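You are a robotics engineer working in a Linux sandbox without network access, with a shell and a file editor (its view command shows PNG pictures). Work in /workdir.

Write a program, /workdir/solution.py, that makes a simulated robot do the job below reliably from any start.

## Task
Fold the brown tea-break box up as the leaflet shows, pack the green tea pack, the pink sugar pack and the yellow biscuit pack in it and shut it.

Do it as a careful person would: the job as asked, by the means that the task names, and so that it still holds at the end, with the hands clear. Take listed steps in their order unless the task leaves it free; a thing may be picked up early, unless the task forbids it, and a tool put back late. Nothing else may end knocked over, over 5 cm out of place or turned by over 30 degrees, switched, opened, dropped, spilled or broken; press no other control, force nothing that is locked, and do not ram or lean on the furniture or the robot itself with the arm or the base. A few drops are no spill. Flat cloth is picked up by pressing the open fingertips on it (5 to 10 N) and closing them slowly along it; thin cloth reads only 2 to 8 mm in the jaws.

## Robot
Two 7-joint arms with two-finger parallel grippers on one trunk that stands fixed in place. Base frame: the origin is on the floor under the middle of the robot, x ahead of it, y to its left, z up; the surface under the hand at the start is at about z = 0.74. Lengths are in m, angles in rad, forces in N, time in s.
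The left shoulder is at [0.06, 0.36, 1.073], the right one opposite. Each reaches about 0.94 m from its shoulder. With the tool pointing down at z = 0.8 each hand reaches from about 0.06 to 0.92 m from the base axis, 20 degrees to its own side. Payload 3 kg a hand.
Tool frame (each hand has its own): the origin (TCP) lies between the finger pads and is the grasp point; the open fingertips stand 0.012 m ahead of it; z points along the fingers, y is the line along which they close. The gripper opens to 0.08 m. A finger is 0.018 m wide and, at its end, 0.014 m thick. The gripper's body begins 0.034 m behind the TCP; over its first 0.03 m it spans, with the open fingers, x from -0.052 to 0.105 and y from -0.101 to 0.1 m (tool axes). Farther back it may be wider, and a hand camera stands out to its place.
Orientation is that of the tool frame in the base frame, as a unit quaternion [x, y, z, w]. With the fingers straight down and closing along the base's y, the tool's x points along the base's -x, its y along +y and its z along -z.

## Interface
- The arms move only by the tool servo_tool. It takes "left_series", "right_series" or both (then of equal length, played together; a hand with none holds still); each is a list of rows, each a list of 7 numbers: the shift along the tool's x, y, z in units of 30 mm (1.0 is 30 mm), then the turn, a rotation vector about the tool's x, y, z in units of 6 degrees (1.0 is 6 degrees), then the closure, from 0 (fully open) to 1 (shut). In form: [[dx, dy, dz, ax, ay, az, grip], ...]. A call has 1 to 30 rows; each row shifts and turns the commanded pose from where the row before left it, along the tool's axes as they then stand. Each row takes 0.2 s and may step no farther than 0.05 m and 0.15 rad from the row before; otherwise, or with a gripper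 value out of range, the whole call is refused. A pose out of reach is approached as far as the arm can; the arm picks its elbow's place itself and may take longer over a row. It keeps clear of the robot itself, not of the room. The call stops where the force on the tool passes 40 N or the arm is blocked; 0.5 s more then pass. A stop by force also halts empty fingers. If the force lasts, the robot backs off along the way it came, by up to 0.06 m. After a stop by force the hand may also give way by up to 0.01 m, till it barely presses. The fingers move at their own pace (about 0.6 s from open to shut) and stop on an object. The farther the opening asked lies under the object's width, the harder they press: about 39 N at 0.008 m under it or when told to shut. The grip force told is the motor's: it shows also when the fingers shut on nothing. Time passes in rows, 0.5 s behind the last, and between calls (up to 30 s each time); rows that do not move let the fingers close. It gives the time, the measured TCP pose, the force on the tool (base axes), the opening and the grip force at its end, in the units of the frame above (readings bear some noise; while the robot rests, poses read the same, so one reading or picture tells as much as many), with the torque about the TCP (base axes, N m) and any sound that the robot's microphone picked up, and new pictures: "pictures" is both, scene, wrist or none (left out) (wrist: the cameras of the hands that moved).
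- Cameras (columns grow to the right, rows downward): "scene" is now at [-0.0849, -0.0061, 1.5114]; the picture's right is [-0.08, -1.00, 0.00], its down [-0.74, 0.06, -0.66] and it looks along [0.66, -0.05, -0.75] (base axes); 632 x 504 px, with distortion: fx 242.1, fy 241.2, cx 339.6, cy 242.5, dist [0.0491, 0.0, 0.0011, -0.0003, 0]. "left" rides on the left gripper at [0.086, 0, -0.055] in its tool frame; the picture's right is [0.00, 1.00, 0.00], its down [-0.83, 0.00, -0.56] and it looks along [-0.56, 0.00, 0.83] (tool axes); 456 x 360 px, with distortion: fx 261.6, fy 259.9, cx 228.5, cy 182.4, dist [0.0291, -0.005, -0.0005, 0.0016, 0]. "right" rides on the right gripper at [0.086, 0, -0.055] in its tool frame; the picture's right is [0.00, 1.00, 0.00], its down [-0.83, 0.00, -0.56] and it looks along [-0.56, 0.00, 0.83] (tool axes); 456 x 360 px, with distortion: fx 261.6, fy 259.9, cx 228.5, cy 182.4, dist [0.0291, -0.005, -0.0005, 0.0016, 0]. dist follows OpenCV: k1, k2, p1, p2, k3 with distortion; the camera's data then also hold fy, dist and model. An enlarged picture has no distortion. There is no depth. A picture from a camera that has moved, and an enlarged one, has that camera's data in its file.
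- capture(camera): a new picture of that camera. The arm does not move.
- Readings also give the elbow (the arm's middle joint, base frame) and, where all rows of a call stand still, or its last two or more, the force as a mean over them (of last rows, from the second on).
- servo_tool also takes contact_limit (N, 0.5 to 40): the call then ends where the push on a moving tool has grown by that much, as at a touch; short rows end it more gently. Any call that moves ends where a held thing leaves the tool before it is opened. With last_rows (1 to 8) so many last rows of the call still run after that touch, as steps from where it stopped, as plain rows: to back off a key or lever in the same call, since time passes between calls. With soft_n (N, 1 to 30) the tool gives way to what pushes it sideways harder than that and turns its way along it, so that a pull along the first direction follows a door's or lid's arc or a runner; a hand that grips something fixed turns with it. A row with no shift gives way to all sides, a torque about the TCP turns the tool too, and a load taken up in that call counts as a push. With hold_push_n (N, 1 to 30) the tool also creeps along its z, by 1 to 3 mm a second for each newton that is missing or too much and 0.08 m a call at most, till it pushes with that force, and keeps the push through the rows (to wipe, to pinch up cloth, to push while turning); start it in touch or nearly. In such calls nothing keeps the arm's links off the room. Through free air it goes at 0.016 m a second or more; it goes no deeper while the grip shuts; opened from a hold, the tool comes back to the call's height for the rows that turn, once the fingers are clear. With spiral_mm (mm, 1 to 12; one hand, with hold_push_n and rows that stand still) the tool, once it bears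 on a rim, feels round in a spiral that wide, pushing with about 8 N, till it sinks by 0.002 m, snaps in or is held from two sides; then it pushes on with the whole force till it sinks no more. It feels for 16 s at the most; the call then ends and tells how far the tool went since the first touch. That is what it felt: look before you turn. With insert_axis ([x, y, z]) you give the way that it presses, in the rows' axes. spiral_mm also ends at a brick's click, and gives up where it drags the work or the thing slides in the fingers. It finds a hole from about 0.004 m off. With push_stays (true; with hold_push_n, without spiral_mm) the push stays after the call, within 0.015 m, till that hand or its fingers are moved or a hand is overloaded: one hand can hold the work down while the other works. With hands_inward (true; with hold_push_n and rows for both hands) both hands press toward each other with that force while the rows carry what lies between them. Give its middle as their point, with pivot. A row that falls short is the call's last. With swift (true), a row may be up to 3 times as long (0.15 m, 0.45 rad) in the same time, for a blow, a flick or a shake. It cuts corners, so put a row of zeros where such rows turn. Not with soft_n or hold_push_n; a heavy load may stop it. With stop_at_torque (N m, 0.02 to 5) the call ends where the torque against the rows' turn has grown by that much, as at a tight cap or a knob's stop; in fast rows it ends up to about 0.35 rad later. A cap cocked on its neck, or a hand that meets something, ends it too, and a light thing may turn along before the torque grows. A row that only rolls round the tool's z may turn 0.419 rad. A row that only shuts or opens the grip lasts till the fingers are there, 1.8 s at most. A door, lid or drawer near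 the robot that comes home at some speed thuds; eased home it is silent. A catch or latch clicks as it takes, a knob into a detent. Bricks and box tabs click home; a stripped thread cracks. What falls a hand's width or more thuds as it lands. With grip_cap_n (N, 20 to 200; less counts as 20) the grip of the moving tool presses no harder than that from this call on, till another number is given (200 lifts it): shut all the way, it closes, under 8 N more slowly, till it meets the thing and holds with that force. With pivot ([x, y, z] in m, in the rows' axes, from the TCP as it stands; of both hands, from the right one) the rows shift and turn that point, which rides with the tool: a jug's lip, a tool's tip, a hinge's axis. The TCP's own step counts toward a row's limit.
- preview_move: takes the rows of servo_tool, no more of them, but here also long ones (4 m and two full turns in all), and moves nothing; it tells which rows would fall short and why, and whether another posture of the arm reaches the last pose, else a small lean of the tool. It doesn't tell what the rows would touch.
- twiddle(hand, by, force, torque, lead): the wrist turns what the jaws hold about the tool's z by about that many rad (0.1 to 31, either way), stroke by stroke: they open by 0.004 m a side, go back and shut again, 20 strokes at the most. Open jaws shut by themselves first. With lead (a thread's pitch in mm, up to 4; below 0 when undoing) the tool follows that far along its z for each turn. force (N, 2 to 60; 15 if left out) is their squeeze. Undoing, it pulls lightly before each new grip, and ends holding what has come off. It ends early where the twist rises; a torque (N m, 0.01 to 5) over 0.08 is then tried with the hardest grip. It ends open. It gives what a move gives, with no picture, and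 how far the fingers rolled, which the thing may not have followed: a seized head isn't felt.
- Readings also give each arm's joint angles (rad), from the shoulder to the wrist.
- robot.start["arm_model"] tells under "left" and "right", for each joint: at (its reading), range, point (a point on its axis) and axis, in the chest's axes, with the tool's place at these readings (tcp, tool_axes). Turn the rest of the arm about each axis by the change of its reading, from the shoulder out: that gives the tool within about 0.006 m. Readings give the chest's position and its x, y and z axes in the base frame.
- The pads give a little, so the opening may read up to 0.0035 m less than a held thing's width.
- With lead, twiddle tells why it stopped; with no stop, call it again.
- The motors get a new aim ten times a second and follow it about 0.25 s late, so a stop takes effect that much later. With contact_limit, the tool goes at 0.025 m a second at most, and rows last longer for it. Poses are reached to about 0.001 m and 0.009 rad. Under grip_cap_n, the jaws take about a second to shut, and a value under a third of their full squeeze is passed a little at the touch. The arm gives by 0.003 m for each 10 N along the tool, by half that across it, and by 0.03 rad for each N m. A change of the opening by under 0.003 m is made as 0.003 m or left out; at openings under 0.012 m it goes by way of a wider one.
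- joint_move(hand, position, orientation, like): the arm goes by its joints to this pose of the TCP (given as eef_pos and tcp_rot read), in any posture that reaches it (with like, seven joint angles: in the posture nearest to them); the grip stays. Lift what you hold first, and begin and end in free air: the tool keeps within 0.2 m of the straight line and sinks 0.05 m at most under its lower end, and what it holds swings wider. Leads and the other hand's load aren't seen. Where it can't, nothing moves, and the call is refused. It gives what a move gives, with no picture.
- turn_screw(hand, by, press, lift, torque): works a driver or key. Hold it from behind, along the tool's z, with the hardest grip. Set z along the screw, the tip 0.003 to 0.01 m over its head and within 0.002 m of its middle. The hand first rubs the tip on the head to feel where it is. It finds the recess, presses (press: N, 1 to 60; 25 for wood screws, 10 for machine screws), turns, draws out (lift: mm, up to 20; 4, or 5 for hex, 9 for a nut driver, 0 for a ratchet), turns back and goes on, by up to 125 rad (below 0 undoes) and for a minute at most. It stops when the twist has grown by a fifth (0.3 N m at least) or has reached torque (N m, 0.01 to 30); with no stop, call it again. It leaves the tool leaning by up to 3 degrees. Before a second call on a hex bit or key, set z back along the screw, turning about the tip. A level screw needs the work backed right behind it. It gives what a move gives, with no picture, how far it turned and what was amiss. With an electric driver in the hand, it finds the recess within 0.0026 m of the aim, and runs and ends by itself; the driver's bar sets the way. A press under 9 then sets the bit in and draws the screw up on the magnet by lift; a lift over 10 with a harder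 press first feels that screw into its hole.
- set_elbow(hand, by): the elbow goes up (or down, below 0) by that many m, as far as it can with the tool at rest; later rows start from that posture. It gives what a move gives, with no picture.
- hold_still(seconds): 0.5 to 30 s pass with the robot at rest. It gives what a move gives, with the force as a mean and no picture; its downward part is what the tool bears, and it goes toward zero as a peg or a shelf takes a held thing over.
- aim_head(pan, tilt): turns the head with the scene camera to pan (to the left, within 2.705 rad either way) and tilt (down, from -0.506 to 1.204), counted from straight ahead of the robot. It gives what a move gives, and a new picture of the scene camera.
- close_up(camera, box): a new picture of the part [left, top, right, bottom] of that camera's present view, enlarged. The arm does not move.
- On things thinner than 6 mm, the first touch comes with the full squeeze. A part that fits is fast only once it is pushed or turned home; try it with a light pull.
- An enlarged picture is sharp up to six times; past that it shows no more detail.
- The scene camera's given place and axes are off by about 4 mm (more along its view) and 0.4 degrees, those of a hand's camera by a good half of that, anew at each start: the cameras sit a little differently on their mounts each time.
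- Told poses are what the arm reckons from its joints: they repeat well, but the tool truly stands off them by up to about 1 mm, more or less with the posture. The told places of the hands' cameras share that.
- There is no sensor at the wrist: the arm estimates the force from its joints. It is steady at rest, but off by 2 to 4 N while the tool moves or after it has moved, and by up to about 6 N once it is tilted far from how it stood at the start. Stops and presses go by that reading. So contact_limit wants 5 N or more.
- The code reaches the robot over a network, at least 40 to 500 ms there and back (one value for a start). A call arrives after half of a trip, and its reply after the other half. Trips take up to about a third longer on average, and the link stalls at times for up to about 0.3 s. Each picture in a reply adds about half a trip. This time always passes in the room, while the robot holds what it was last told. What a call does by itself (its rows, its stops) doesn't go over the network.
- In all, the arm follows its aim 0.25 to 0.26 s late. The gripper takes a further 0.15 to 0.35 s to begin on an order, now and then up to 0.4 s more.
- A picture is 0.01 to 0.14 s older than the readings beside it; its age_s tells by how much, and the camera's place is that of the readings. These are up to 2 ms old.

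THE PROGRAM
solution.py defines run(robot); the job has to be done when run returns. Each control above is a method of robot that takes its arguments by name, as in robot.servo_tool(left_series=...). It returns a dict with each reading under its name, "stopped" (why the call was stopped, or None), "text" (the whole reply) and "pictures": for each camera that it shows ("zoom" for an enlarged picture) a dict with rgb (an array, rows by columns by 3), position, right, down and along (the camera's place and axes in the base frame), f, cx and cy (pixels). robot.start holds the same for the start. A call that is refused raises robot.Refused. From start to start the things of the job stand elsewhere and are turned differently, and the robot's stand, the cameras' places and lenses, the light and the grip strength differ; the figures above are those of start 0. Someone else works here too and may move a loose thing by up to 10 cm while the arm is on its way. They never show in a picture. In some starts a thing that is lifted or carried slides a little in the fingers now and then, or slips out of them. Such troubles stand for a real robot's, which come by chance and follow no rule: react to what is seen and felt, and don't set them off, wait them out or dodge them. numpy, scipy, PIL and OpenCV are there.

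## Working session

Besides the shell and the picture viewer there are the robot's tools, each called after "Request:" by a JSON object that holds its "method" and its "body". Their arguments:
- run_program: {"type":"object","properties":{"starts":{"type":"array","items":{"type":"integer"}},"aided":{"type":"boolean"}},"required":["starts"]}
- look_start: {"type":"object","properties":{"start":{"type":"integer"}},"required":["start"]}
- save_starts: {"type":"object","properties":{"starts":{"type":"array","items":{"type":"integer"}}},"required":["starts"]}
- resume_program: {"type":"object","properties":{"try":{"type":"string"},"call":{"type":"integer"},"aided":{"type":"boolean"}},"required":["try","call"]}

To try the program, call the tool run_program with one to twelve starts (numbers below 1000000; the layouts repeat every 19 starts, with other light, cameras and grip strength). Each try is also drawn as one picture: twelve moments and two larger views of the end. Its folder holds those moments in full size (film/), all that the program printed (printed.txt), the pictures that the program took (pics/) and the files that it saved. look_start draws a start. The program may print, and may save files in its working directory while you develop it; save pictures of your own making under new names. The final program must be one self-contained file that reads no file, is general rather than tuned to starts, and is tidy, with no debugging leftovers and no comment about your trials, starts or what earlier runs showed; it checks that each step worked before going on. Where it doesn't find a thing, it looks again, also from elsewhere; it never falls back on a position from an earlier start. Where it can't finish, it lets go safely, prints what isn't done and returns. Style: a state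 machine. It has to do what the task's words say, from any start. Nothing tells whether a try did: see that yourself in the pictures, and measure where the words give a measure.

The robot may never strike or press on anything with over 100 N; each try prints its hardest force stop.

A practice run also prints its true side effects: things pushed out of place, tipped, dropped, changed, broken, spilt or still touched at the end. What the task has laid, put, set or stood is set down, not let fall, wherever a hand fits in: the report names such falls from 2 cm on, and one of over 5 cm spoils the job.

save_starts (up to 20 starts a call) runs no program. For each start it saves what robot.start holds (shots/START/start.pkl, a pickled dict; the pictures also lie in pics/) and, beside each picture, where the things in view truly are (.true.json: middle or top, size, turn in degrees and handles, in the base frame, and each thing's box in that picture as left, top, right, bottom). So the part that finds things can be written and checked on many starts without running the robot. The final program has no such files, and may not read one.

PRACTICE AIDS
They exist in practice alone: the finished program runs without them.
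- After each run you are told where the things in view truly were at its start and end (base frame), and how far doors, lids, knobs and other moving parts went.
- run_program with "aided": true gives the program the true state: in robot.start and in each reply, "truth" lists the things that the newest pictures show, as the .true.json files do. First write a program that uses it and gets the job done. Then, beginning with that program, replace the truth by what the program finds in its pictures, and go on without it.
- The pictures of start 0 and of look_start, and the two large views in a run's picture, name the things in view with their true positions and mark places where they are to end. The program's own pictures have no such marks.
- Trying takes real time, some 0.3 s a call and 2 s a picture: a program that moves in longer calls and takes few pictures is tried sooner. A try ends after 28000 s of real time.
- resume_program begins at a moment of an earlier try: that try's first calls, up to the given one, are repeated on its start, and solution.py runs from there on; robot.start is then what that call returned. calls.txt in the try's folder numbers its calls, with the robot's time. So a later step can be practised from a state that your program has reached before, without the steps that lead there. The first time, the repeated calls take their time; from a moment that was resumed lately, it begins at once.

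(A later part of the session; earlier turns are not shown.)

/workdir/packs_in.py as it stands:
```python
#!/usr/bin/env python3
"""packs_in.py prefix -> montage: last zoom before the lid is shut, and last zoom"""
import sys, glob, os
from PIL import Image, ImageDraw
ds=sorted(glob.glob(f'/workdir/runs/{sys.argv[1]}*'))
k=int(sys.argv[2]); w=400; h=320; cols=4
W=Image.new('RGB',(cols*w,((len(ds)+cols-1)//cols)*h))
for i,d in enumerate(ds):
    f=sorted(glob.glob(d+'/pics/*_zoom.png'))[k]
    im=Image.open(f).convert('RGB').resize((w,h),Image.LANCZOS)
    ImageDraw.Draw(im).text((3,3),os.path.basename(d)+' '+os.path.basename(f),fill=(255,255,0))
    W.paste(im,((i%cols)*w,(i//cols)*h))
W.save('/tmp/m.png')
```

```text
truly, at the start (base frame, m): brown tea-break box middle [0.382, 0.026, 0.741], turned -92.0 degrees; green tea pack middle [0.502, 0.293, 0.749], turned -153.0 degrees; brown tea-break box inside top [0.386, 0.026, 0.743], turned -92.0 degrees; pink sugar pack middle [0.486, -0.277, 0.748], turned -145.0 degrees; yellow biscuit pack middle [0.618, -0.251, 0.749], turned -9.0 degrees; brown tea-break box left lid wing middle [0.566, 0.135, 0.741], turned to 0.0 degrees (shut 90.0, open 0.0); brown tea-break box left back ear middle [0.475, 0.149, 0.741], turned to 0.0 degrees (shut 90.0, open 0.0); brown tea-break box lid middle [0.561, 0.02, 0.741], turned to -0.0 degrees (shut 90.0, open 0.0); brown tea-break box tuck flap middle [0.646, 0.017, 0.741], turned to -0.0 degrees (shut 90.0, open 0.0); brown tea-break box back wall middle [0.472, 0.023, 0.741], turned to -0.0 degrees (shut 90.0, open 0.0); brown tea-break box left outer wall middle [0.386, 0.161, 0.741], turned to -0.0 degrees (shut 90.0, open 0.0); brown tea-break box left wall top middle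 [0.388, 0.196, 0.741], turned to 0.0 degrees (shut 90.0, open 0.0); brown tea-break box left inner wall middle [0.389, 0.23, 0.741], turned to 0.0 degrees (shut 90.0, open 0.0); box leaflet middle [0.817, -0.066, 0.873], turned -91.0 degrees; brown tea-break box right lid wing middle [0.558, -0.096, 0.741], turned to 0.0 degrees (shut 90.0, open 0.0); brown tea-break box right back ear middle [0.466, -0.103, 0.741], turned to 0.0 degrees (shut 90.0, open 0.0)
truly, at the end (base frame, m): brown tea-break box middle [0.502, 0.001, 0.741], turned -91.0 degrees; cup sign middle [0.566, 0.515, 0.795], turned -90.0 degrees; thumb nut middle [0.475, 0.52, 0.747], turned -90.0 degrees; thumb nut middle [0.475, 0.6, 0.747], turned -90.0 degrees; drain funnel middle [0.665, 0.515, 0.778], turned -90.0 degrees; strainer middle [0.565, 0.615, 0.752], turned -90.0 degrees; brown tea-break box left wall top middle [0.503, 0.101, 0.805], turned to 81.2 degrees (shut 90.0, open 0.0); brown tea-break box right wall top middle [0.5, -0.099, 0.805], turned to 83.2 degrees (shut 90.0, open 0.0); drain bottle middle [0.665, 0.615, 0.8], turned -90.0 degrees; brown tea-break box left front ear middle [0.47, 0.101, 0.772], turned to 89.5 degrees (shut 90.0, open 0.0); brown tea-break box left outer wall middle [0.503, 0.104, 0.773], turned to 89.6 degrees (shut 90.0, open 0.0); brown tea-break box right outer wall middle [0.5, -0.103, 0.773], turned to 89.6 degrees (shut 90.0, open 0.0); brown tea-break box right front ear middle [0.467, -0.099, 0.772], turned to 89.5 degrees (shut 90.0, open 0.0); brown tea-break box left inner wall middle [0.503, 0.097, 0.775], turned to 98.0 degrees (shut 90.0, open 0.0); brown tea-break box left lid wing middle [0.504, 0.093, 0.779], turned to 89.1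 degrees (shut 90.0, open 0.0); brown tea-break box right inner wall middle [0.501, -0.096, 0.774], turned to 96.1 degrees (shut 90.0, open 0.0)
truly, parts that move: brown tea-break box left lid wing turns from 90 (shut) to 0 (open) degrees: 0 at the start, 0 to 143.7 on the way, 89.1 at the end; brown tea-break box left back ear turns from 90 (shut) to 0 (open) degrees: 0 at the start, -69.1 to 145.6 on the way, 89.5 at the end; brown tea-break box lid turns from 90 (shut) to 0 (open) degrees: -0 at the start, -26.6 to 91.5 on the way, 91.5 at the end; brown tea-break box tuck flap turns from 90 (shut) to 0 (open) degrees: -0 at the start, -0.3 to 119.7 on the way, 88.1 at the end; brown tea-break box back wall turns from 90 (shut) to 0 (open) degrees: -0 at the start, -0 to 159.4 on the way, 90.8 at the end; brown tea-break box left outer wall turns from 90 (shut) to 0 (open) degrees: -0 at the start, -1.1 to 90.4 on the way, 89.6 at the end; brown tea-break box left wall top turns from 90 (shut) to 0 (open) degrees: 0 at the start, -0.7 to 97.7 on the way, 81.2 at the end; brown tea-break box left inner wall turns from 90 (shut) to 0 (open) degrees: 0 at the start, -0.2 to 110.2 on the way, 98 at the end
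Trying to lay the three packs in the box: the yellow pack slipped out of the fingers.
The box is folded, packed and shut.

start 132: the program ran to its end; ended at 709 s after 409 calls; force stops 0; side effects: none; picture: runs/099_start132/film.png
truly, at the start (base frame, m): brown tea-break box middle [0.567, 0.023, 0.741], turned -106.0 degrees; green tea pack middle [0.753, 0.263, 0.749], turned -86.0 degrees; brown tea-break box inside top [0.571, 0.022, 0.743], turned -106.0 degrees; pink sugar pack middle [0.767, -0.322, 0.748], turned 16.0 degrees; yellow biscuit pack middle [0.54, -0.338, 0.749], turned 170.0 degrees; brown tea-break box left outer wall middle [0.603, 0.153, 0.741], turned to -0.0 degrees (shut 90.0, open 0.0); brown tea-break box left front ear middle [0.515, 0.169, 0.741], turned to -0.0 degrees (shut 90.0, open 0.0); brown tea-break box left wall top middle [0.613, 0.187, 0.741], turned to 0.0 degrees (shut 90.0, open 0.0); brown tea-break box left inner wall middle [0.622, 0.22, 0.741], turned to 0.0 degrees (shut 90.0, open 0.0); brown tea-break box front wall middle [0.48, 0.047, 0.741], turned to 0.0 degrees (shut 90.0, open 0.0); brown tea-break box left back ear middle [0.687, 0.12, 0.741], turned to 0.0 degrees (shut 90.0, open 0.0); brown tea-break box back wall middle [0.654, -0.001, 0.741], turned to -0.0 degrees (shut 90.0, open 0.0); brown tea-break box right inner wall middle [0.512, -0.174, 0.741], turned to 0.0 degrees (shut 90.0, open 0.0); brown tea-break box right back ear middle [0.619, -0.123, 0.741], turned to 0.0 degrees (shut 90.0, open 0.0); brown tea-break box right lid wing middle [0.709, -0.137, 0.741], turned to 0.0 degrees (shut 90.0, open 0.0); brown tea-break box right wall top middle [0.521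, -0.141, 0.741], turned to 0.0 degrees (shut 90.0, open 0.0)
truly, at the end (base frame, m): brown tea-break box middle [0.525, 0.0, 0.741], turned -90.0 degrees; thumb nut middle [0.675, 0.52, 0.747], turned -90.0 degrees; brown tea-break box left wall top middle [0.525, 0.1, 0.805], turned to 84.8 degrees (shut 90.0, open 0.0); brown tea-break box right wall top middle [0.524, -0.1, 0.805], turned to 82.8 degrees (shut 90.0, open 0.0); brown tea-break box right front ear middle [0.491, -0.1, 0.772], turned to 89.5 degrees (shut 90.0, open 0.0); brown tea-break box left outer wall middle [0.525, 0.103, 0.773], turned to 89.6 degrees (shut 90.0, open 0.0); brown tea-break box right outer wall middle [0.524, -0.104, 0.773], turned to 89.6 degrees (shut 90.0, open 0.0); brown tea-break box left inner wall middle [0.525, 0.096, 0.774], turned to 94.5 degrees (shut 90.0, open 0.0); brown tea-break box right inner wall middle [0.524, -0.097, 0.774], turned to 96.5 degrees (shut 90.0, open 0.0); brown tea-break box left lid wing middle [0.526, 0.092, 0.779], turned to 89.1 degrees (shut 90.0, open 0.0); brown tea-break box right lid wing middle [0.525, -0.093, 0.779], turned to 89.1 degrees (shut 90.0, open 0.0); thumb nut middle [0.675, 0.6, 0.747], turned -90.0 degrees; brown tea-break box lid middle [0.525, 0.0, 0.802], turned to 91.3 degrees (shut 90.0, open 0.0)
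truly, parts that move: brown tea-break box left outer wall turns from 90 (shut) to 0 (open) degrees: -0 at the start, -1.4 to 90.4 on the way, 89.6 at the end; brown tea-break box left front ear turns from 90 (shut) to 0 (open) degrees: -0 at the start, -0 to 155.5 on the way, 89.5 at the end; brown tea-break box left wall top turns from 90 (shut) to 0 (open) degrees: 0 at the start, -0.6 to 98.4 on the way, 84.8 at the end; brown tea-break box left inner wall turns from 90 (shut) to 0 (open) degrees: 0 at the start, -0.1 to 110 on the way, 94.5 at the end; brown tea-break box front wall turns from 90 (shut) to 0 (open) degrees: 0 at the start, 0 to 119.3 on the way, 89.3 at the end; brown tea-break box left back ear turns from 90 (shut) to 0 (open) degrees: 0 at the start, -72.9 to 141.2 on the way, 89.5 at the end; brown tea-break box back wall turns from 90 (shut) to 0 (open) degrees: -0 at the start, -0 to 160.6 on the way, 91 at the end; brown tea-break box right inner wall turns from 90 (shut) to 0 (open) degrees: 0 at the start, 0 to 107.5 on the way, 96.5 at the end
The box is folded, packed and shut.

start 133: the program ran to its end; ended at 735 s after 433 calls; force stops 0; side effects: none; picture: runs/099_start133/film.png
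truly, at the start (base frame, m): brown tea-break box middle [0.573, 0.054, 0.741], turned -91.0 degrees; green tea pack middle [0.779, 0.272, 0.749], turned 152.0 degrees; brown tea-break box inside top [0.577, 0.054, 0.743], turned -91.0 degrees; pink sugar pack middle [0.674, -0.353, 0.748], turned 28.0 degrees; yellow biscuit pack middle [0.517, -0.256, 0.749], turned -128.0 degrees; brown tea-break box right inner wall middle [0.57, -0.15, 0.741], turned to 0.0 degrees (shut 90.0, open 0.0); brown tea-break box right wall top middle [0.57, -0.116, 0.741], turned to 0.0 degrees (shut 90.0, open 0.0); brown tea-break box left front ear middle [0.486, 0.181, 0.741], turned to -0.0 degrees (shut 90.0, open 0.0); brown tea-break box left outer wall middle [0.575, 0.189, 0.741], turned to -0.0 degrees (shut 90.0, open 0.0); brown tea-break box right outer wall middle [0.571, -0.081, 0.741], turned to -0.0 degrees (shut 90.0, open 0.0); brown tea-break box left wall top middle [0.576, 0.224, 0.741], turned to 0.0 degrees (shut 90.0, open 0.0); brown tea-break box right front ear middle [0.482, -0.071, 0.741], turned to -0.0 degrees (shut 90.0, open 0.0); brown tea-break box left inner wall middle [0.576, 0.258, 0.741], turned to 0.0 degrees (shut 90.0, open 0.0); brown tea-break box front wall middle [0.483, 0.055, 0.741], turned to 0.0 degrees (shut 90.0, open 0.0); brown tea-break box left back ear middle [0.664, 0.179, 0.741], turned to 0.0 degrees (shut 90.0, open 0.0); brown tea-break box right back ear middle [0.66, -0.074, 0.741], turned to 0.0 degrees (shut 90.0, open 0.0)
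truly, at the end (base frame, m): brown tea-break box middle [0.525, -0.001, 0.741], turned -91.0 degrees; thumb nut middle [0.675, 0.52, 0.747], turned -90.0 degrees; brown tea-break box right wall top middle [0.523, -0.101, 0.805], turned to 80.9 degrees (shut 90.0, open 0.0); brown tea-break box left wall top middle [0.526, 0.099, 0.805], turned to 81.2 degrees (shut 90.0, open 0.0); brown tea-break box right outer wall middle [0.523, -0.104, 0.773], turned to 89.6 degrees (shut 90.0, open 0.0); brown tea-break box left outer wall middle [0.526, 0.103, 0.773], turned to 89.6 degrees (shut 90.0, open 0.0); brown tea-break box right inner wall middle [0.523, -0.097, 0.775], turned to 98.3 degrees (shut 90.0, open 0.0); brown tea-break box left inner wall middle [0.526, 0.096, 0.775], turned to 98.1 degrees (shut 90.0, open 0.0); brown tea-break box right lid wing middle [0.524, -0.093, 0.779], turned to 89.1 degrees (shut 90.0, open 0.0); brown tea-break box left lid wing middle [0.527, 0.092, 0.779], turned to 89.1 degrees (shut 90.0, open 0.0); thumb nut middle [0.675, 0.6, 0.747], turned -90.0 degrees; brown tea-break box lid middle [0.525, -0.001, 0.802], turned to 91.3 degrees (shut 90.0, open 0.0)
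truly, parts that move: brown tea-break box right inner wall turns from 90 (shut) to 0 (open) degrees: 0 at the start, -0.1 to 106.7 on the way, 98.3 at the end; brown tea-break box right wall top turns from 90 (shut) to 0 (open) degrees: 0 at the start, 0 to 98.5 on the way, 80.9 at the end; brown tea-break box left front ear turns from 90 (shut) to 0 (open) degrees: -0 at the start, -0 to 152.7 on the way, 89.5 at the end; brown tea-break box left outer wall turns from 90 (shut) to 0 (open) degrees: -0 at the start, -1.3 to 90.4 on the way, 89.6 at the end; brown tea-break box right outer wall turns from 90 (shut) to 0 (open) degrees: -0 at the start, -1.2 to 90.3 on the way, 89.6 at the end; brown tea-break box left wall top turns from 90 (shut) to 0 (open) degrees: 0 at the start, -0.6 to 97.9 on the way, 81.2 at the end; brown tea-break box right front ear turns from 90 (shut) to 0 (open) degrees: -0 at the start, -0 to 155.6 on the way, 89.5 at the end; brown tea-break box left inner wall turns from 90 (shut) to 0 (open) degrees: 0 at the start, -0.1 to 109.6 on the way, 98.1 at the end
Trying to lay the three packs in the box: the green pack was moved.
The box is folded, packed and shut.

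start 134: the program ran to its end; ended at 761 s after 425 calls; force stops 0; side effects: none; picture: runs/099_start134/film.png
truly, at the start (base frame, m): brown tea-break box middle [0.456, 0.022, 0.741], turned -88.0 degrees; green tea pack middle [0.764, 0.262, 0.749], turned 165.0 degrees; brown tea-break box inside top [0.46, 0.022, 0.743], turned -88.0 degrees; pink sugar pack middle [0.527, -0.311, 0.748], turned -104.0 degrees; yellow biscuit pack middle [0.62, -0.225, 0.749], turned 92.0 degrees; brown tea-break box left lid wing middle [0.633, 0.142, 0.741], turned to 0.0 degrees (shut 90.0, open 0.0); brown tea-break box left back ear middle [0.541, 0.15, 0.741], turned to 0.0 degrees (shut 90.0, open 0.0); brown tea-break box right inner wall middle [0.462, -0.182, 0.741], turned to 0.0 degrees (shut 90.0, open 0.0); brown tea-break box right wall top middle [0.461, -0.148, 0.741], turned to 0.0 degrees (shut 90.0, open 0.0); brown tea-break box right outer wall middle [0.46, -0.113, 0.741], turned to -0.0 degrees (shut 90.0, open 0.0); brown tea-break box left outer wall middle [0.452, 0.157, 0.741], turned to -0.0 degrees (shut 90.0, open 0.0); brown tea-break box lid middle [0.635, 0.027, 0.741], turned to -0.0 degrees (shut 90.0, open 0.0); brown tea-break box back wall middle [0.547, 0.024, 0.741], turned to -0.0 degrees (shut 90.0, open 0.0); brown tea-break box left wall top middle [0.451, 0.191, 0.741], turned to 0.0 degrees (shut 90.0, open 0.0); brown tea-break box right back ear middle [0.549, -0.102, 0.741], turned to 0.0 degrees (shut 90.0, open 0.0); brown tea-break box left inner wall middle [0.45, 0.226, 0.741], turned to 0.0 degrees (shut 90.0, open 0.0)
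truly, at the end (base frame, m): brown tea-break box middle [0.525, 0.001, 0.741], turned -90.0 degrees; thumb nut middle [0.575, 0.52, 0.747], turned -90.0 degrees; cup sign middle [0.666, 0.515, 0.795], turned -90.0 degrees; thumb nut middle [0.575, 0.6, 0.747], turned -90.0 degrees; brown tea-break box left wall top middle [0.526, 0.101, 0.805], turned to 81.1 degrees (shut 90.0, open 0.0); brown tea-break box right wall top middle [0.525, -0.099, 0.805], turned to 84.3 degrees (shut 90.0, open 0.0); brown tea-break box left front ear middle [0.493, 0.101, 0.772], turned to 89.5 degrees (shut 90.0, open 0.0); brown tea-break box left outer wall middle [0.526, 0.104, 0.773], turned to 89.6 degrees (shut 90.0, open 0.0); brown tea-break box right outer wall middle [0.524, -0.103, 0.773], turned to 89.6 degrees (shut 90.0, open 0.0); brown tea-break box left inner wall middle [0.526, 0.097, 0.775], turned to 98.2 degrees (shut 90.0, open 0.0); brown tea-break box left lid wing middle [0.527, 0.093, 0.779], turned to 89.1 degrees (shut 90.0, open 0.0); brown tea-break box right inner wall middle [0.525, -0.096, 0.774], turned to 95.0 degrees (shut 90.0, open 0.0); brown tea-break box right lid wing middle [0.525, -0.092, 0.779], turned to 89.1 degrees (shut 90.0, open 0.0); strainer middle [0.665, 0.615, 0.752], turned -90.0 degrees; brown tea-break box lid middle [0.526, 0.001, 0.802], turned to 91.3 degrees (shut 90.0, open 0.0); brown tea-break box front wall middle [0.466, 0.001, 0.773], turned to 89.3 degrees (shut 90.0, open 0.0)
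truly, parts that move: brown tea-break box left lid wing turns from 90 (shut) to 0 (open) degrees: 0 at the start, 0 to 143.2 on the way, 89.1 at the end; brown tea-break box left back ear turns from 90 (shut) to 0 (open) degrees: 0 at the start, -69.4 to 143.7 on the way, 89.5 at the end; brown tea-break box right inner wall turns from 90 (shut) to 0 (open) degrees: 0 at the start, 0 to 107 on the way, 95 at the end; brown tea-break box right wall top turns from 90 (shut) to 0 (open) degrees: 0 at the start, -0.1 to 98.4 on the way, 84.3 at the end; brown tea-break box right outer wall turns from 90 (shut) to 0 (open) degrees: -0 at the start, -1.3 to 90.4 on the way, 89.6 at the end; brown tea-break box left outer wall turns from 90 (shut) to 0 (open) degrees: -0 at the start, -1.3 to 90.4 on the way, 89.6 at the end; brown tea-break box lid turns from 90 (shut) to 0 (open) degrees: -0 at the start, -27.3 to 91.3 on the way, 91.3 at the end; brown tea-break box back wall turns from 90 (shut) to 0 (open) degrees: -0 at the start, -0 to 159.5 on the way, 91 at the end
The box is folded, packed and shut.

start 135: the program ran to its end; ended at 881 s after 456 calls; force stops 0; side effects: none; picture: runs/099_start135/film.png
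truly, at the start (base frame, m): brown tea-break box middle [0.526, -0.035, 0.741], turned 116.0 degrees; green tea pack middle [0.789, 0.237, 0.749], turned 81.0 degrees; brown tea-break box inside top [0.522, -0.037, 0.743], turned 116.0 degrees; pink sugar pack middle [0.643, -0.342, 0.748], turned 58.0 degrees; yellow biscuit pack middle [0.472, -0.312, 0.749], turned 63.0 degrees; brown tea-break box right outer wall middle [0.467, 0.086, 0.741], turned to -0.0 degrees (shut 90.0, open 0.0); brown tea-break box right front ear middle [0.551, 0.117, 0.741], turned to -0.0 degrees (shut 90.0, open 0.0); brown tea-break box right wall top middle [0.452, 0.118, 0.741], turned to 0.0 degrees (shut 90.0, open 0.0); brown tea-break box right inner wall middle [0.437, 0.149, 0.741], turned to 0.0 degrees (shut 90.0, open 0.0); brown tea-break box left inner wall middle [0.615, -0.219, 0.741], turned to 0.0 degrees (shut 90.0, open 0.0); brown tea-break box left back ear middle [0.5, -0.188, 0.741], turned to 0.0 degrees (shut 90.0, open 0.0); brown tea-break box left wall top middle [0.6, -0.188, 0.741], turned to 0.0 degrees (shut 90.0, open 0.0); brown tea-break box front wall middle [0.607, 0.004, 0.741], turned to 0.0 degrees (shut 90.0, open 0.0); brown tea-break box right back ear middle [0.39, 0.04, 0.741], turned to 0.0 degrees (shut 90.0, open 0.0); brown tea-break box left outer wall middle [0.584, -0.157, 0.741], turned to -0.0 degrees (shut 90.0, open 0.0); brown tea-break box left lid wing middle [0.414, -0.217, 0.741], turned to 0.0 degrees (shut 90.0, open 0.0)
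truly, at the end (base frame, m): brown tea-break box middle [0.524, 0.002, 0.741], turned -90.0 degrees; thumb nut middle [0.575, 0.42, 0.747], turned -90.0 degrees; thumb nut middle [0.575, 0.5, 0.747], turned -90.0 degrees; cup sign middle [0.666, 0.415, 0.795], turned -90.0 degrees; strainer middle [0.665, 0.515, 0.752], turned -90.0 degrees; brown tea-break box left wall top middle [0.524, 0.102, 0.805], turned to 82.6 degrees (shut 90.0, open 0.0); brown tea-break box right wall top middle [0.524, -0.098, 0.805], turned to 82.7 degrees (shut 90.0, open 0.0); brown tea-break box left front ear middle [0.491, 0.102, 0.772], turned to 89.5 degrees (shut 90.0, open 0.0); brown tea-break box left outer wall middle [0.524, 0.105, 0.773], turned to 89.6 degrees (shut 90.0, open 0.0); brown tea-break box right front ear middle [0.491, -0.098, 0.772], turned to 89.5 degrees (shut 90.0, open 0.0); drain funnel middle [0.765, 0.415, 0.778], turned -90.0 degrees; brown tea-break box right outer wall middle [0.524, -0.102, 0.773], turned to 89.6 degrees (shut 90.0, open 0.0); brown tea-break box left inner wall middle [0.524, 0.098, 0.774], turned to 96.7 degrees (shut 90.0, open 0.0); brown tea-break box left lid wing middle [0.525, 0.094, 0.779], turned to 89.1 degrees (shut 90.0, open 0.0); brown tea-break box right inner wall middle [0.524, -0.095, 0.774], turned to 96.6 degrees (shut 90.0, open 0.0); brown tea-break box right lid wing middle [0.525, -0.091, 0.779], turned to 89.1 degrees (shut 90.0, open 0.0)
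truly, parts that move: brown tea-break box right outer wall turns from 90 (shut) to 0 (open) degrees: -0 at the start, -1.4 to 90.4 on the way, 89.6 at the end; brown tea-break box right front ear turns from 90 (shut) to 0 (open) degrees: -0 at the start, -0 to 155.9 on the way, 89.5 at the end; brown tea-break box right wall top turns from 90 (shut) to 0 (open) degrees: 0 at the start, 0 to 99.2 on the way, 82.7 at the end; brown tea-break box right inner wall turns from 90 (shut) to 0 (open) degrees: 0 at the start, 0 to 100.2 on the way, 96.6 at the end; brown tea-break box left inner wall turns from 90 (shut) to 0 (open) degrees: 0 at the start, -0.2 to 109 on the way, 96.7 at the end; brown tea-break box left back ear turns from 90 (shut) to 0 (open) degrees: 0 at the start, -72.9 to 141.5 on the way, 89.5 at the end; brown tea-break box left wall top turns from 90 (shut) to 0 (open) degrees: 0 at the start, -0.6 to 97.6 on the way, 82.6 at the end; brown tea-break box front wall turns from 90 (shut) to 0 (open) degrees: 0 at the start, 0 to 119.9 on the way, 89.4 at the end
Trying to fold the lid's wings and tuck flap: stopped in row 11 (left hand): the held thing left the tool; the commanded pose is now the measured one.
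Trying to shut the lid: the lid does not stay shut.
The box is folded, packed and shut.

start 136: the program ran to its end; ended at 793 s after 420 calls; force stops 1, the hardest at 40 N; side effects: none; picture: runs/099_start136/film.png
truly, at the start (base frame, m): brown tea-break box middle [0.419, -0.13, 0.741], turned -73.0 degrees; green tea pack middle [0.444, 0.196, 0.749], turned -1.0 degrees; brown tea-break box inside top [0.423, -0.129, 0.743], turned -73.0 degrees; pink sugar pack middle [0.538, -0.447, 0.748], turned 158.0 degrees; yellow biscuit pack middle [0.374, -0.449, 0.749], turned 27.0 degrees; brown tea-break box right inner wall middle [0.477, -0.325, 0.741], turned to 0.0 degrees (shut 90.0, open 0.0); brown tea-break box right wall top middle [0.467, -0.293, 0.741], turned to 0.0 degrees (shut 90.0, open 0.0); brown tea-break box right front ear middle [0.369, -0.276, 0.741], turned to -0.0 degrees (shut 90.0, open 0.0); brown tea-break box left wall top middle [0.371, 0.033, 0.741], turned to 0.0 degrees (shut 90.0, open 0.0); brown tea-break box left outer wall middle [0.38, 0.0, 0.741], turned to -0.0 degrees (shut 90.0, open 0.0); brown tea-break box left inner wall middle [0.361, 0.066, 0.741], turned to 0.0 degrees (shut 90.0, open 0.0); brown tea-break box right outer wall middle [0.457, -0.259, 0.741], turned to -0.0 degrees (shut 90.0, open 0.0); brown tea-break box left back ear middle [0.468, 0.017, 0.741], turned to 0.0 degrees (shut 90.0, open 0.0); brown tea-break box left front ear middle [0.297, -0.034, 0.741], turned to -0.0 degrees (shut 90.0, open 0.0); brown tea-break box left lid wing middle [0.559, 0.032, 0.741], turned to 0.0 degrees (shut 90.0, open 0.0); brown tea-break box back wall middle [0.506, -0.104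, 0.741], turned to -0.0 degrees (shut 90.0, open 0.0)
truly, at the end (base frame, m): brown tea-break box middle [0.525, 0.0, 0.741], turned -91.0 degrees; thumb nut middle [0.525, 0.42, 0.747], turned -90.0 degrees; cup sign middle [0.616, 0.415, 0.795], turned -90.0 degrees; thumb nut middle [0.525, 0.5, 0.747], turned -90.0 degrees; strainer middle [0.615, 0.515, 0.752], turned -90.0 degrees; drain funnel middle [0.715, 0.415, 0.778], turned -90.0 degrees; drain bottle middle [0.715, 0.515, 0.8], turned -90.0 degrees; brown tea-break box left wall top middle [0.526, 0.1, 0.805], turned to 81.6 degrees (shut 90.0, open 0.0); brown tea-break box right wall top middle [0.524, -0.1, 0.805], turned to 86.0 degrees (shut 90.0, open 0.0); brown tea-break box right outer wall middle [0.524, -0.103, 0.773], turned to 89.6 degrees (shut 90.0, open 0.0); brown tea-break box left outer wall middle [0.526, 0.104, 0.773], turned to 89.6 degrees (shut 90.0, open 0.0); brown tea-break box left inner wall middle [0.526, 0.096, 0.774], turned to 97.7 degrees (shut 90.0, open 0.0); brown tea-break box right inner wall middle [0.524, -0.096, 0.774], turned to 93.3 degrees (shut 90.0, open 0.0); brown tea-break box left lid wing middle [0.527, 0.092, 0.779], turned to 89.1 degrees (shut 90.0, open 0.0); brown tea-break box right lid wing middle [0.525, -0.092, 0.779], turned to 89.1 degrees (shut 90.0, open 0.0); top plate middle [0.545, 0.75, 0.761], turned -90.0 degrees
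truly, parts that move: brown tea-break box right inner wall turns from 90 (shut) to 0 (open) degrees: 0 at the start, 0 to 106.4 on the way, 93.3 at the end; brown tea-break box right wall top turns from 90 (shut) to 0 (open) degrees: 0 at the start, 0 to 99.1 on the way, 86 at the end; brown tea-break box right front ear turns from 90 (shut) to 0 (open) degrees: -0 at the start, -0 to 150.4 on the way, 89.5 at the end; brown tea-break box left wall top turns from 90 (shut) to 0 (open) degrees: 0 at the start, -0.6 to 99 on the way, 81.6 at the end; brown tea-break box left outer wall turns from 90 (shut) to 0 (open) degrees: -0 at the start, -1.3 to 90.4 on the way, 89.6 at the end; brown tea-break box left inner wall turns from 90 (shut) to 0 (open) degrees: 0 at the start, -0.2 to 109.2 on the way, 97.7 at the end; brown tea-break box right outer wall turns from 90 (shut) to 0 (open) degrees: -0 at the start, -1.5 to 90.4 on the way, 89.6 at the end; brown tea-break box left back ear turns from 90 (shut) to 0 (open) degrees: 0 at the start, -68.7 to 147.8 on the way, 89.5 at the end
The box is folded, packed and shut.

start 137: the program ran to its end; ended at 775 s after 460 calls; force stops 1, the hardest at 40 N; side effects: none; picture: runs/099_start137/film.png
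truly, at the start (base frame, m): brown tea-break box middle [0.442, -0.063, 0.741], turned -64.0 degrees; green tea pack middle [0.605, 0.24, 0.749], turned 82.0 degrees; brown tea-break box inside top [0.446, -0.061, 0.743], turned -64.0 degrees; pink sugar pack middle [0.526, -0.414, 0.748], turned 31.0 degrees; yellow biscuit pack middle [0.403, -0.355, 0.749], turned -42.0 degrees; brown tea-break box back wall middle [0.524, -0.023, 0.741], turned to -0.0 degrees (shut 90.0, open 0.0); brown tea-break box right inner wall middle [0.53, -0.247, 0.741], turned to 0.0 degrees (shut 90.0, open 0.0); brown tea-break box left back ear middle [0.468, 0.09, 0.741], turned to 0.0 degrees (shut 90.0, open 0.0); brown tea-break box lid middle [0.604, 0.015, 0.741], turned to -0.0 degrees (shut 90.0, open 0.0); brown tea-break box left lid wing middle [0.555, 0.119, 0.741], turned to 0.0 degrees (shut 90.0, open 0.0); brown tea-break box right wall top middle [0.516, -0.216, 0.741], turned to 0.0 degrees (shut 90.0, open 0.0); brown tea-break box right front ear middle [0.416, -0.215, 0.741], turned to -0.0 degrees (shut 90.0, open 0.0); brown tea-break box left outer wall middle [0.384, 0.059, 0.741], turned to -0.0 degrees (shut 90.0, open 0.0); brown tea-break box right outer wall middle [0.501, -0.184, 0.741], turned to -0.0 degrees (shut 90.0, open 0.0); brown tea-break box tuck flap middle [0.681, 0.052, 0.741], turned to -0.0 degrees (shut 90.0, open 0.0); brown tea-break box left wall top middle [0.369, 0.09, 0.741], turned to 0.0 degrees (shut 90.0, open 0.0)
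truly, at the end (base frame, m): brown tea-break box middle [0.525, 0.001, 0.741], turned -91.0 degrees; thumb nut middle [0.525, 0.47, 0.747], turned -90.0 degrees; cup sign middle [0.616, 0.465, 0.795], turned -90.0 degrees; thumb nut middle [0.525, 0.55, 0.747], turned -90.0 degrees; strainer middle [0.615, 0.565, 0.752], turned -90.0 degrees; drain funnel middle [0.715, 0.465, 0.778], turned -90.0 degrees; brown tea-break box left wall top middle [0.527, 0.102, 0.805], turned to 83.8 degrees (shut 90.0, open 0.0); brown tea-break box right wall top middle [0.524, -0.099, 0.805], turned to 81.3 degrees (shut 90.0, open 0.0); drain bottle middle [0.715, 0.565, 0.8], turned -90.0 degrees; brown tea-break box left outer wall middle [0.527, 0.105, 0.773], turned to 89.6 degrees (shut 90.0, open 0.0); brown tea-break box right outer wall middle [0.524, -0.102, 0.773], turned to 89.6 degrees (shut 90.0, open 0.0); brown tea-break box left inner wall middle [0.527, 0.098, 0.774], turned to 95.5 degrees (shut 90.0, open 0.0); brown tea-break box left lid wing middle [0.527, 0.094, 0.779], turned to 89.1 degrees (shut 90.0, open 0.0); brown tea-break box right inner wall middle [0.524, -0.095, 0.775], turned to 98.0 degrees (shut 90.0, open 0.0); brown tea-break box right lid wing middle [0.525, -0.091, 0.779], turned to 89.1 degrees (shut 90.0, open 0.0); brown tea-break box lid middle [0.526, 0.001, 0.802], turned to 91.4 degrees (shut 90.0, open 0.0)
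truly, parts that move: brown tea-break box back wall turns from 90 (shut) to 0 (open) degrees: -0 at the start, -0 to 158.8 on the way, 90.9 at the end; brown tea-break box right inner wall turns from 90 (shut) to 0 (open) degrees: 0 at the start, 0 to 108.2 on the way, 98 at the end; brown tea-break box left back ear turns from 90 (shut) to 0 (open) degrees: 0 at the start, -67.2 to 146.7 on the way, 89.5 at the end; brown tea-break box lid turns from 90 (shut) to 0 (open) degrees: -0 at the start, -25.8 to 91.4 on the way, 91.4 at the end; brown tea-break box left lid wing turns from 90 (shut) to 0 (open) degrees: 0 at the start, 0 to 144.1 on the way, 89.1 at the end; brown tea-break box right wall top turns from 90 (shut) to 0 (open) degrees: 0 at the start, 0 to 98.4 on the way, 81.3 at the end; brown tea-break box right front ear turns from 90 (shut) to 0 (open) degrees: -0 at the start, -0 to 150.9 on the way, 89.5 at the end; brown tea-break box left outer wall turns from 90 (shut) to 0 (open) degrees: -0 at the start, -1 to 90.4 on the way, 89.6 at the end
Trying to roll the side walls over the ears till they click: stopped in row 8 (right hand): the force on the tool passed its limit at 40 N (the readings are from after the stop); the commanded pose is now the measured one.
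The box is folded, packed and shut.
```

```bash
cd /workdir; ./packs_in.py 099 -3; cp /tmp/m.png /tmp/m1.png; ./packs_in.py 099 -1
```

```text
(no output)
```

View /tmp/m1.png

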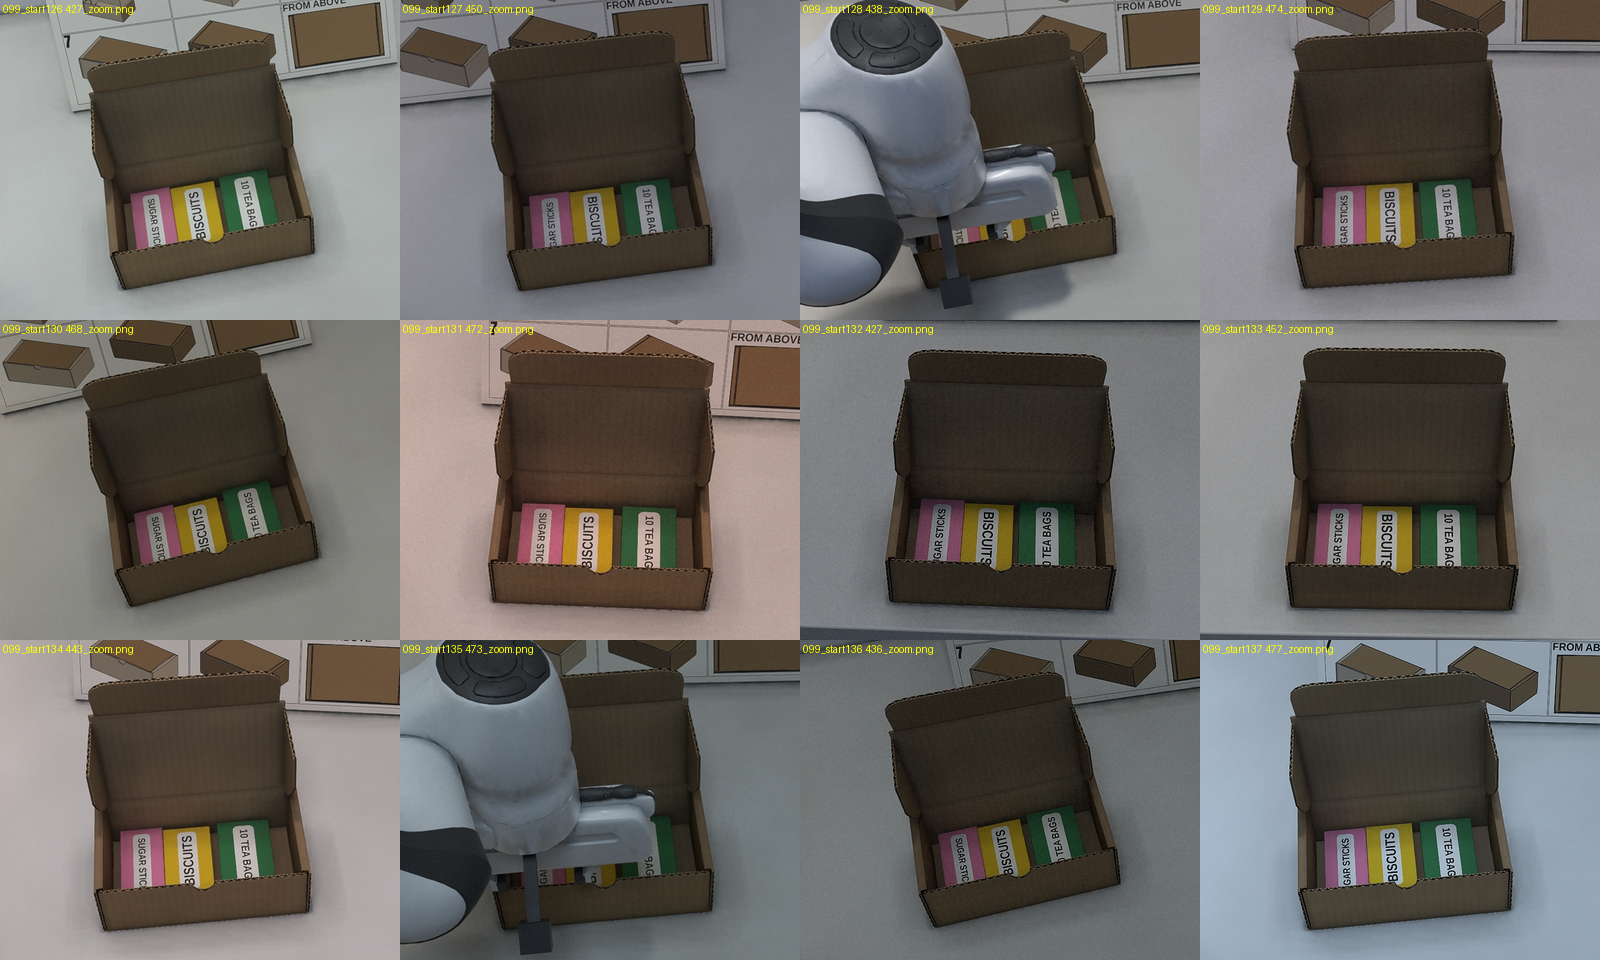

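View /tmp/m.png

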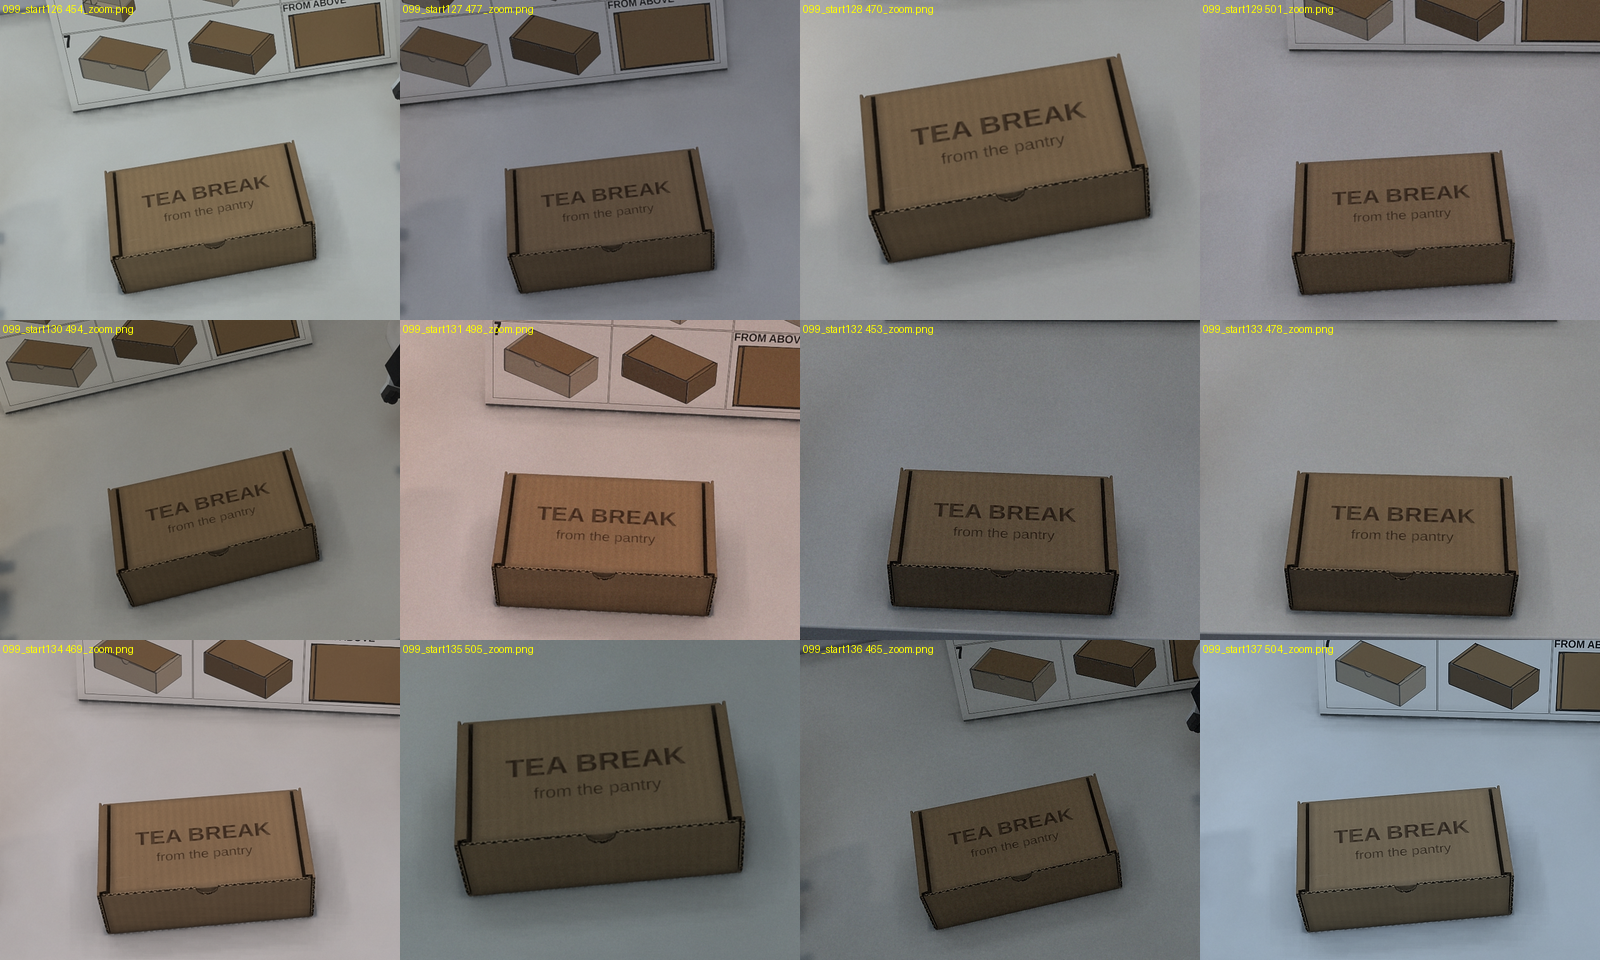

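```bash
cd /workdir && head -5 runs/099_start126/calls.txt | cut -c1-250; for s in 126 129 130 136 137 127 135; do echo == $s; grep -n -i -B2 -A1 "passed its limit\|left the tool" runs/099_start$s/calls.txt | cut -c1-260; done
```

```text
1 1.8 s servo_tool
2 3.8 s joint_move
3 5.0 s joint_move
4 5.2 s close_up
5 5.7 s close_up
== 126
== 129
== 130
== 136
== 137
== 127
== 135
```

```bash
cd /workdir && cat parts/c_arms.py
```

```text
# ------------------------------------------------------------------------------------ moving

DOWN = tool_axes(-EZ, -EX)
ROW_TIME, MOST_ROWS = 0.2, 30
SHOULDER = {side: vec(60, -side * 360) for side in HAND}


def swing_and_roll(side, rot):
    """Tool axes as a lean from upright (a rotation vector) and the camera's turn outward."""
    axis = np.cross(-EZ, rot[:, 2])
    swing = axis / (np.linalg.norm(axis) + 1e-12) * heading(-rot[2, 2], np.linalg.norm(axis))
    camera = Rotation.from_rotvec(-swing, degrees=True).apply(rot[:, 0])
    return np.append(swing, wrap(heading(-camera[0], -side * camera[1]), middle=60))


def upright(side, pose):
    return pose._replace(rot=turn(EZ, side * swing_and_roll(side, pose.rot)[3]) @ DOWN, rows=1)


def between(side, start, goal, share):
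    """A pose part of the way to a goal; the wrist rolls the way that stays within its range."""
    a, b = swing_and_roll(side, start.rot), swing_and_roll(side, goal.rot)
    *swing, roll = a + (b - a) * share
    rot = Rotation.from_rotvec(swing, degrees=True).as_matrix() @ turn(EZ, side * roll) @ DOWN
    return Pose(start.pos + (goal.pos - start.pos) * share, rot, goal.gap)


def fill_in(side, start, waypoints, speed, spin):
    """One pose for each row of a move along the waypoints."""
    poses = []
    for goal in waypoints:
        rots = [between(side, start, goal, share).rot for share in np.linspace(0, 1, 5)]
        angle = 4 * np.degrees(max(np.linalg.norm(turn_between(a, b)) for a, b in zip(rots, rots[1:])))
        seconds = max(np.linalg.norm(goal.pos - start.pos) / speed, angle / spin)
        count = max(goal.rows, int(np.ceil(seconds / ROW_TIME - 1e-6)))
        poses += [between(side, start, goal, (i + 1) / count) for i in range(count)]
        start = goal
    return poses


def rows_along(start, poses):
    rows = []
    for pose in poses:
        shift = start.rot.T @ (pose.pos - start.pos) / 30
        rotation = np.degrees(turn_between(start.rot, pose.rot)) / 6
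        rows.append([*map(float, shift), *map(float, rotation), float(np.clip(1 - pose.gap / 80, 0, 1))])
        start = pose
    return rows


class Stopped(Trouble):
    """A move ended early."""


class Arms:
    """Both arms, with the poses they were last told to hold."""

    def __init__(self, robot):
        self.robot, self.reading, self.sounds = robot, robot.start, []
        self.aim = {side: self.pose(side) for side in HAND}

    def call(self, control, **arguments):
        reply = getattr(self.robot, control)(**arguments)
        if "left_eef_pos" in reply:
            self.reading = reply
        if reply.get("heard"):
            self.sounds.append(str(reply["heard"]))
        return reply

    def heard(self, sound):
        return any(sound in heard for heard in self.sounds)

    def read(self, side, name):
        return np.array(self.reading[f"{HAND[side]}_{name}"], float)

    def gap(self, side):
        return float(self.read(side, "finger_gap")) * 1000

    def force(self, side):
        return self.read(side, "wrist_force")

    def pose(self, side):
        rot = Rotation.from_quat(self.read(side, "tcp_rot")).as_matrix()
        return Pose(self.read(side, "eef_pos") * 1000, rot, self.gap(side))

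    def lag(self, side):
        """How far the hand is from its aim: a distance and an angle."""
        pose, aim = self.pose(side), self.aim[side]
        return (np.linalg.norm(pose.pos - aim.pos),
                np.degrees(np.linalg.norm(turn_between(pose.rot, aim.rot))))

    def balls(self, side):
        """Spheres (middle and radius) that cover an arm."""
        pose, roll = self.pose(side), self.read(side, "joint angles")[6]
        wrist, cuff, palm, left, right, camera = pose.pos + vec(
            (88 * np.cos(roll), -side * 88 * np.sin(roll), -207), (0, 0, -207), (0, 0, -100),
            (0, -75, -65), (0, 75, -65), (90, 0, -62)) @ pose.rot.T
        elbow = self.read(side, "elbow") * 1000
        chains = [(vec(*SHOULDER[side], 1073), elbow, 90), (elbow, wrist, 90), (wrist, cuff, 65), (cuff, palm, 55),
                  (left, right, 40), (palm, camera, 25)]
        chains += [(pose.pos + pose.rot[:, 1] * finger * (pose.gap / 2 + 7), end, 18)
                   for finger, end in ((-1, left), (1, right))]
        return np.vstack([np.linspace((*a, radius), (*b, radius), 5) for a, b, radius in chains])

    def in_posture(self, side, joints):
        return np.abs(self.read(side, "joint angles") - joints).max() < 0.1

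    def take_posture(self, side, pose, joints):
        """Go by the joints, through free air, to a pose, in the posture nearest to the given one."""
        stopped = self.call("joint_move", hand=HAND[side], position=list(pose.pos / 1000), like=list(joints),
                            orientation=list(Rotation.from_matrix(pose.rot).as_quat()))["stopped"]
        self.aim[side] = pose._replace(gap=self.aim[side].gap)
        if stopped:
            self.take_pose_as_aim(side)
            raise Stopped(stopped)

    def take_pose_as_aim(self, side):
        self.aim[side] = self.pose(side)._replace(gap=self.aim[side].gap)

    def wait(self, seconds):
        self.call("hold_still", seconds=seconds)

    def queues(self, paths, speed, spin):
        queues = {side: fill_in(side, self.aim[side], path, speed, spin) for side, path in paths.items()}
        length = max(map(len, queues.values()), default=0)
        return {side: queue + queue[-1:] * (length - len(queue)) for side, queue in queues.items()}

    def series(self, queues):
        return {f"{HAND[side]}_series": rows_along(self.aim[side], queue) for side, queue in queues.items()}

    def move(self, paths, speed=220, spin=40, loose=False, **options):
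        """Lead one hand or both along their waypoints (mm/s, degrees/s).

        loose: what lies between the fingers is meant to slide out of them.
        """
        queues = self.queues(paths, speed, spin)
        while left := max(map(len, queues.values()), default=0):
            count = -(-left // -(-left // MOST_ROWS))
            batch = {side: queue[:count] for side, queue in queues.items()}
            stopped = self.call("servo_tool", **self.series(batch), **options)["stopped"]
            self.aim.update({side: poses[-1] for side, poses in batch.items()})
            distance, angle = np.max([self.lag(side) for side in batch], axis=0)
            if stopped or distance > 14 or angle > 7:
                for side, poses in batch.items():
                    self.take_pose_as_aim(side)
                    count = 1 + np.argmin([np.linalg.norm(pose.pos - self.aim[side].pos) for pose in poses])
                if not (loose and "left the tool" in (stopped or "")):
                    raise Stopped(stopped or f"an arm fell short by {distance:.0f} mm, {angle:.0f} degrees")
            queues = {side: queue[count:] for side, queue in queues.items()}

    def go(self, side, *waypoints, **options):
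        self.move({side: waypoints}, **options)

    def arrive(self, paths, **options):
        """A move that ends in free air, made good where an arm did not follow exactly."""
        self.move(paths, **options)
        for side, path in paths.items():
            if np.any(self.lag(side) > vec(2.0, 1.2)):
                self.wait(0.5)
            if np.any(self.lag(side) > vec(2.0, 1.2)):
                self.take_pose_as_aim(side)
                self.go(side, path[-1], speed=50)

    def feel(self, side, pose, force, speed=25):
        """Go slowly toward a pose; tell whether something was touched on the way."""
        try:
            self.go(side, pose, speed=speed, contact_limit=force)
        except Stopped:
            return True
        return False

    def can_follow(self, stages):
        """Whether the arms reach a list of {side: pose} in turn and keep clear of each other."""
        rows, poses = {side: [] for side in stages[0]}, dict(self.aim)
        for stage in stages:
            halves = 2 if any(abs(swing_and_roll(side, pose.rot) - swing_and_roll(side, poses[side].rot))[3] > 120
                              for side, pose in stage.items()) else 1
            for side in rows:
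                goal = stage.get(side, poses[side])
                rows[side] += [between(side, poses[side], goal, (i + 1) / halves) for i in range(halves)]
                poses[side] = goal
        return "fall short" not in self.call("preview_move", **self.series(rows))["text"]


class Eyes:
    """The three cameras, with what is known of how they sit on their mounts."""

    def __init__(self, arms):
        self.arms = arms
        self.mounts = {camera: np.zeros(6) for camera in ("scene", *HAND.values())}
        self.wide = self.view("scene", arms.reading["pictures"]["scene"])

    def view(self, camera, picture):
        balls = np.vstack([self.arms.balls(side) for side in HAND if HAND[side] != camera])
        return View(camera, picture, self.mounts, balls)

    def close_up(self, points):
        """An enlarged view, by the scene camera, of the part of the room that holds the points."""
        pixels = self.wide.project(np.array(points))[0]
        size = vec(self.wide.width, self.wide.height) - 1
        half = size * min((np.ptp(pixels, axis=0) / size).max(), 1) / 2
        middle = np.clip((pixels.min(axis=0) + pixels.max(axis=0)) / 2, half, size - half)
        box = [int(v) for v in (*(middle - half), *(middle + half))]
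        return self.view("scene", self.arms.call("close_up", camera="scene", box=box)["pictures"]["zoom"])

    def around(self, centre, radius):
        return self.close_up([centre + radius * vec(cos(a), sin(a), 0) for a in range(0, 360, 45)])

    def whole_table(self):
        return self.close_up([(x, y, TABLE_HEIGHT) for x in (230, 950) for y in (-600, 480)])

    def from_hand(self, side):
        camera = HAND[side]
        return self.view(camera, self.arms.call("capture", camera=camera)["pictures"][camera])
```

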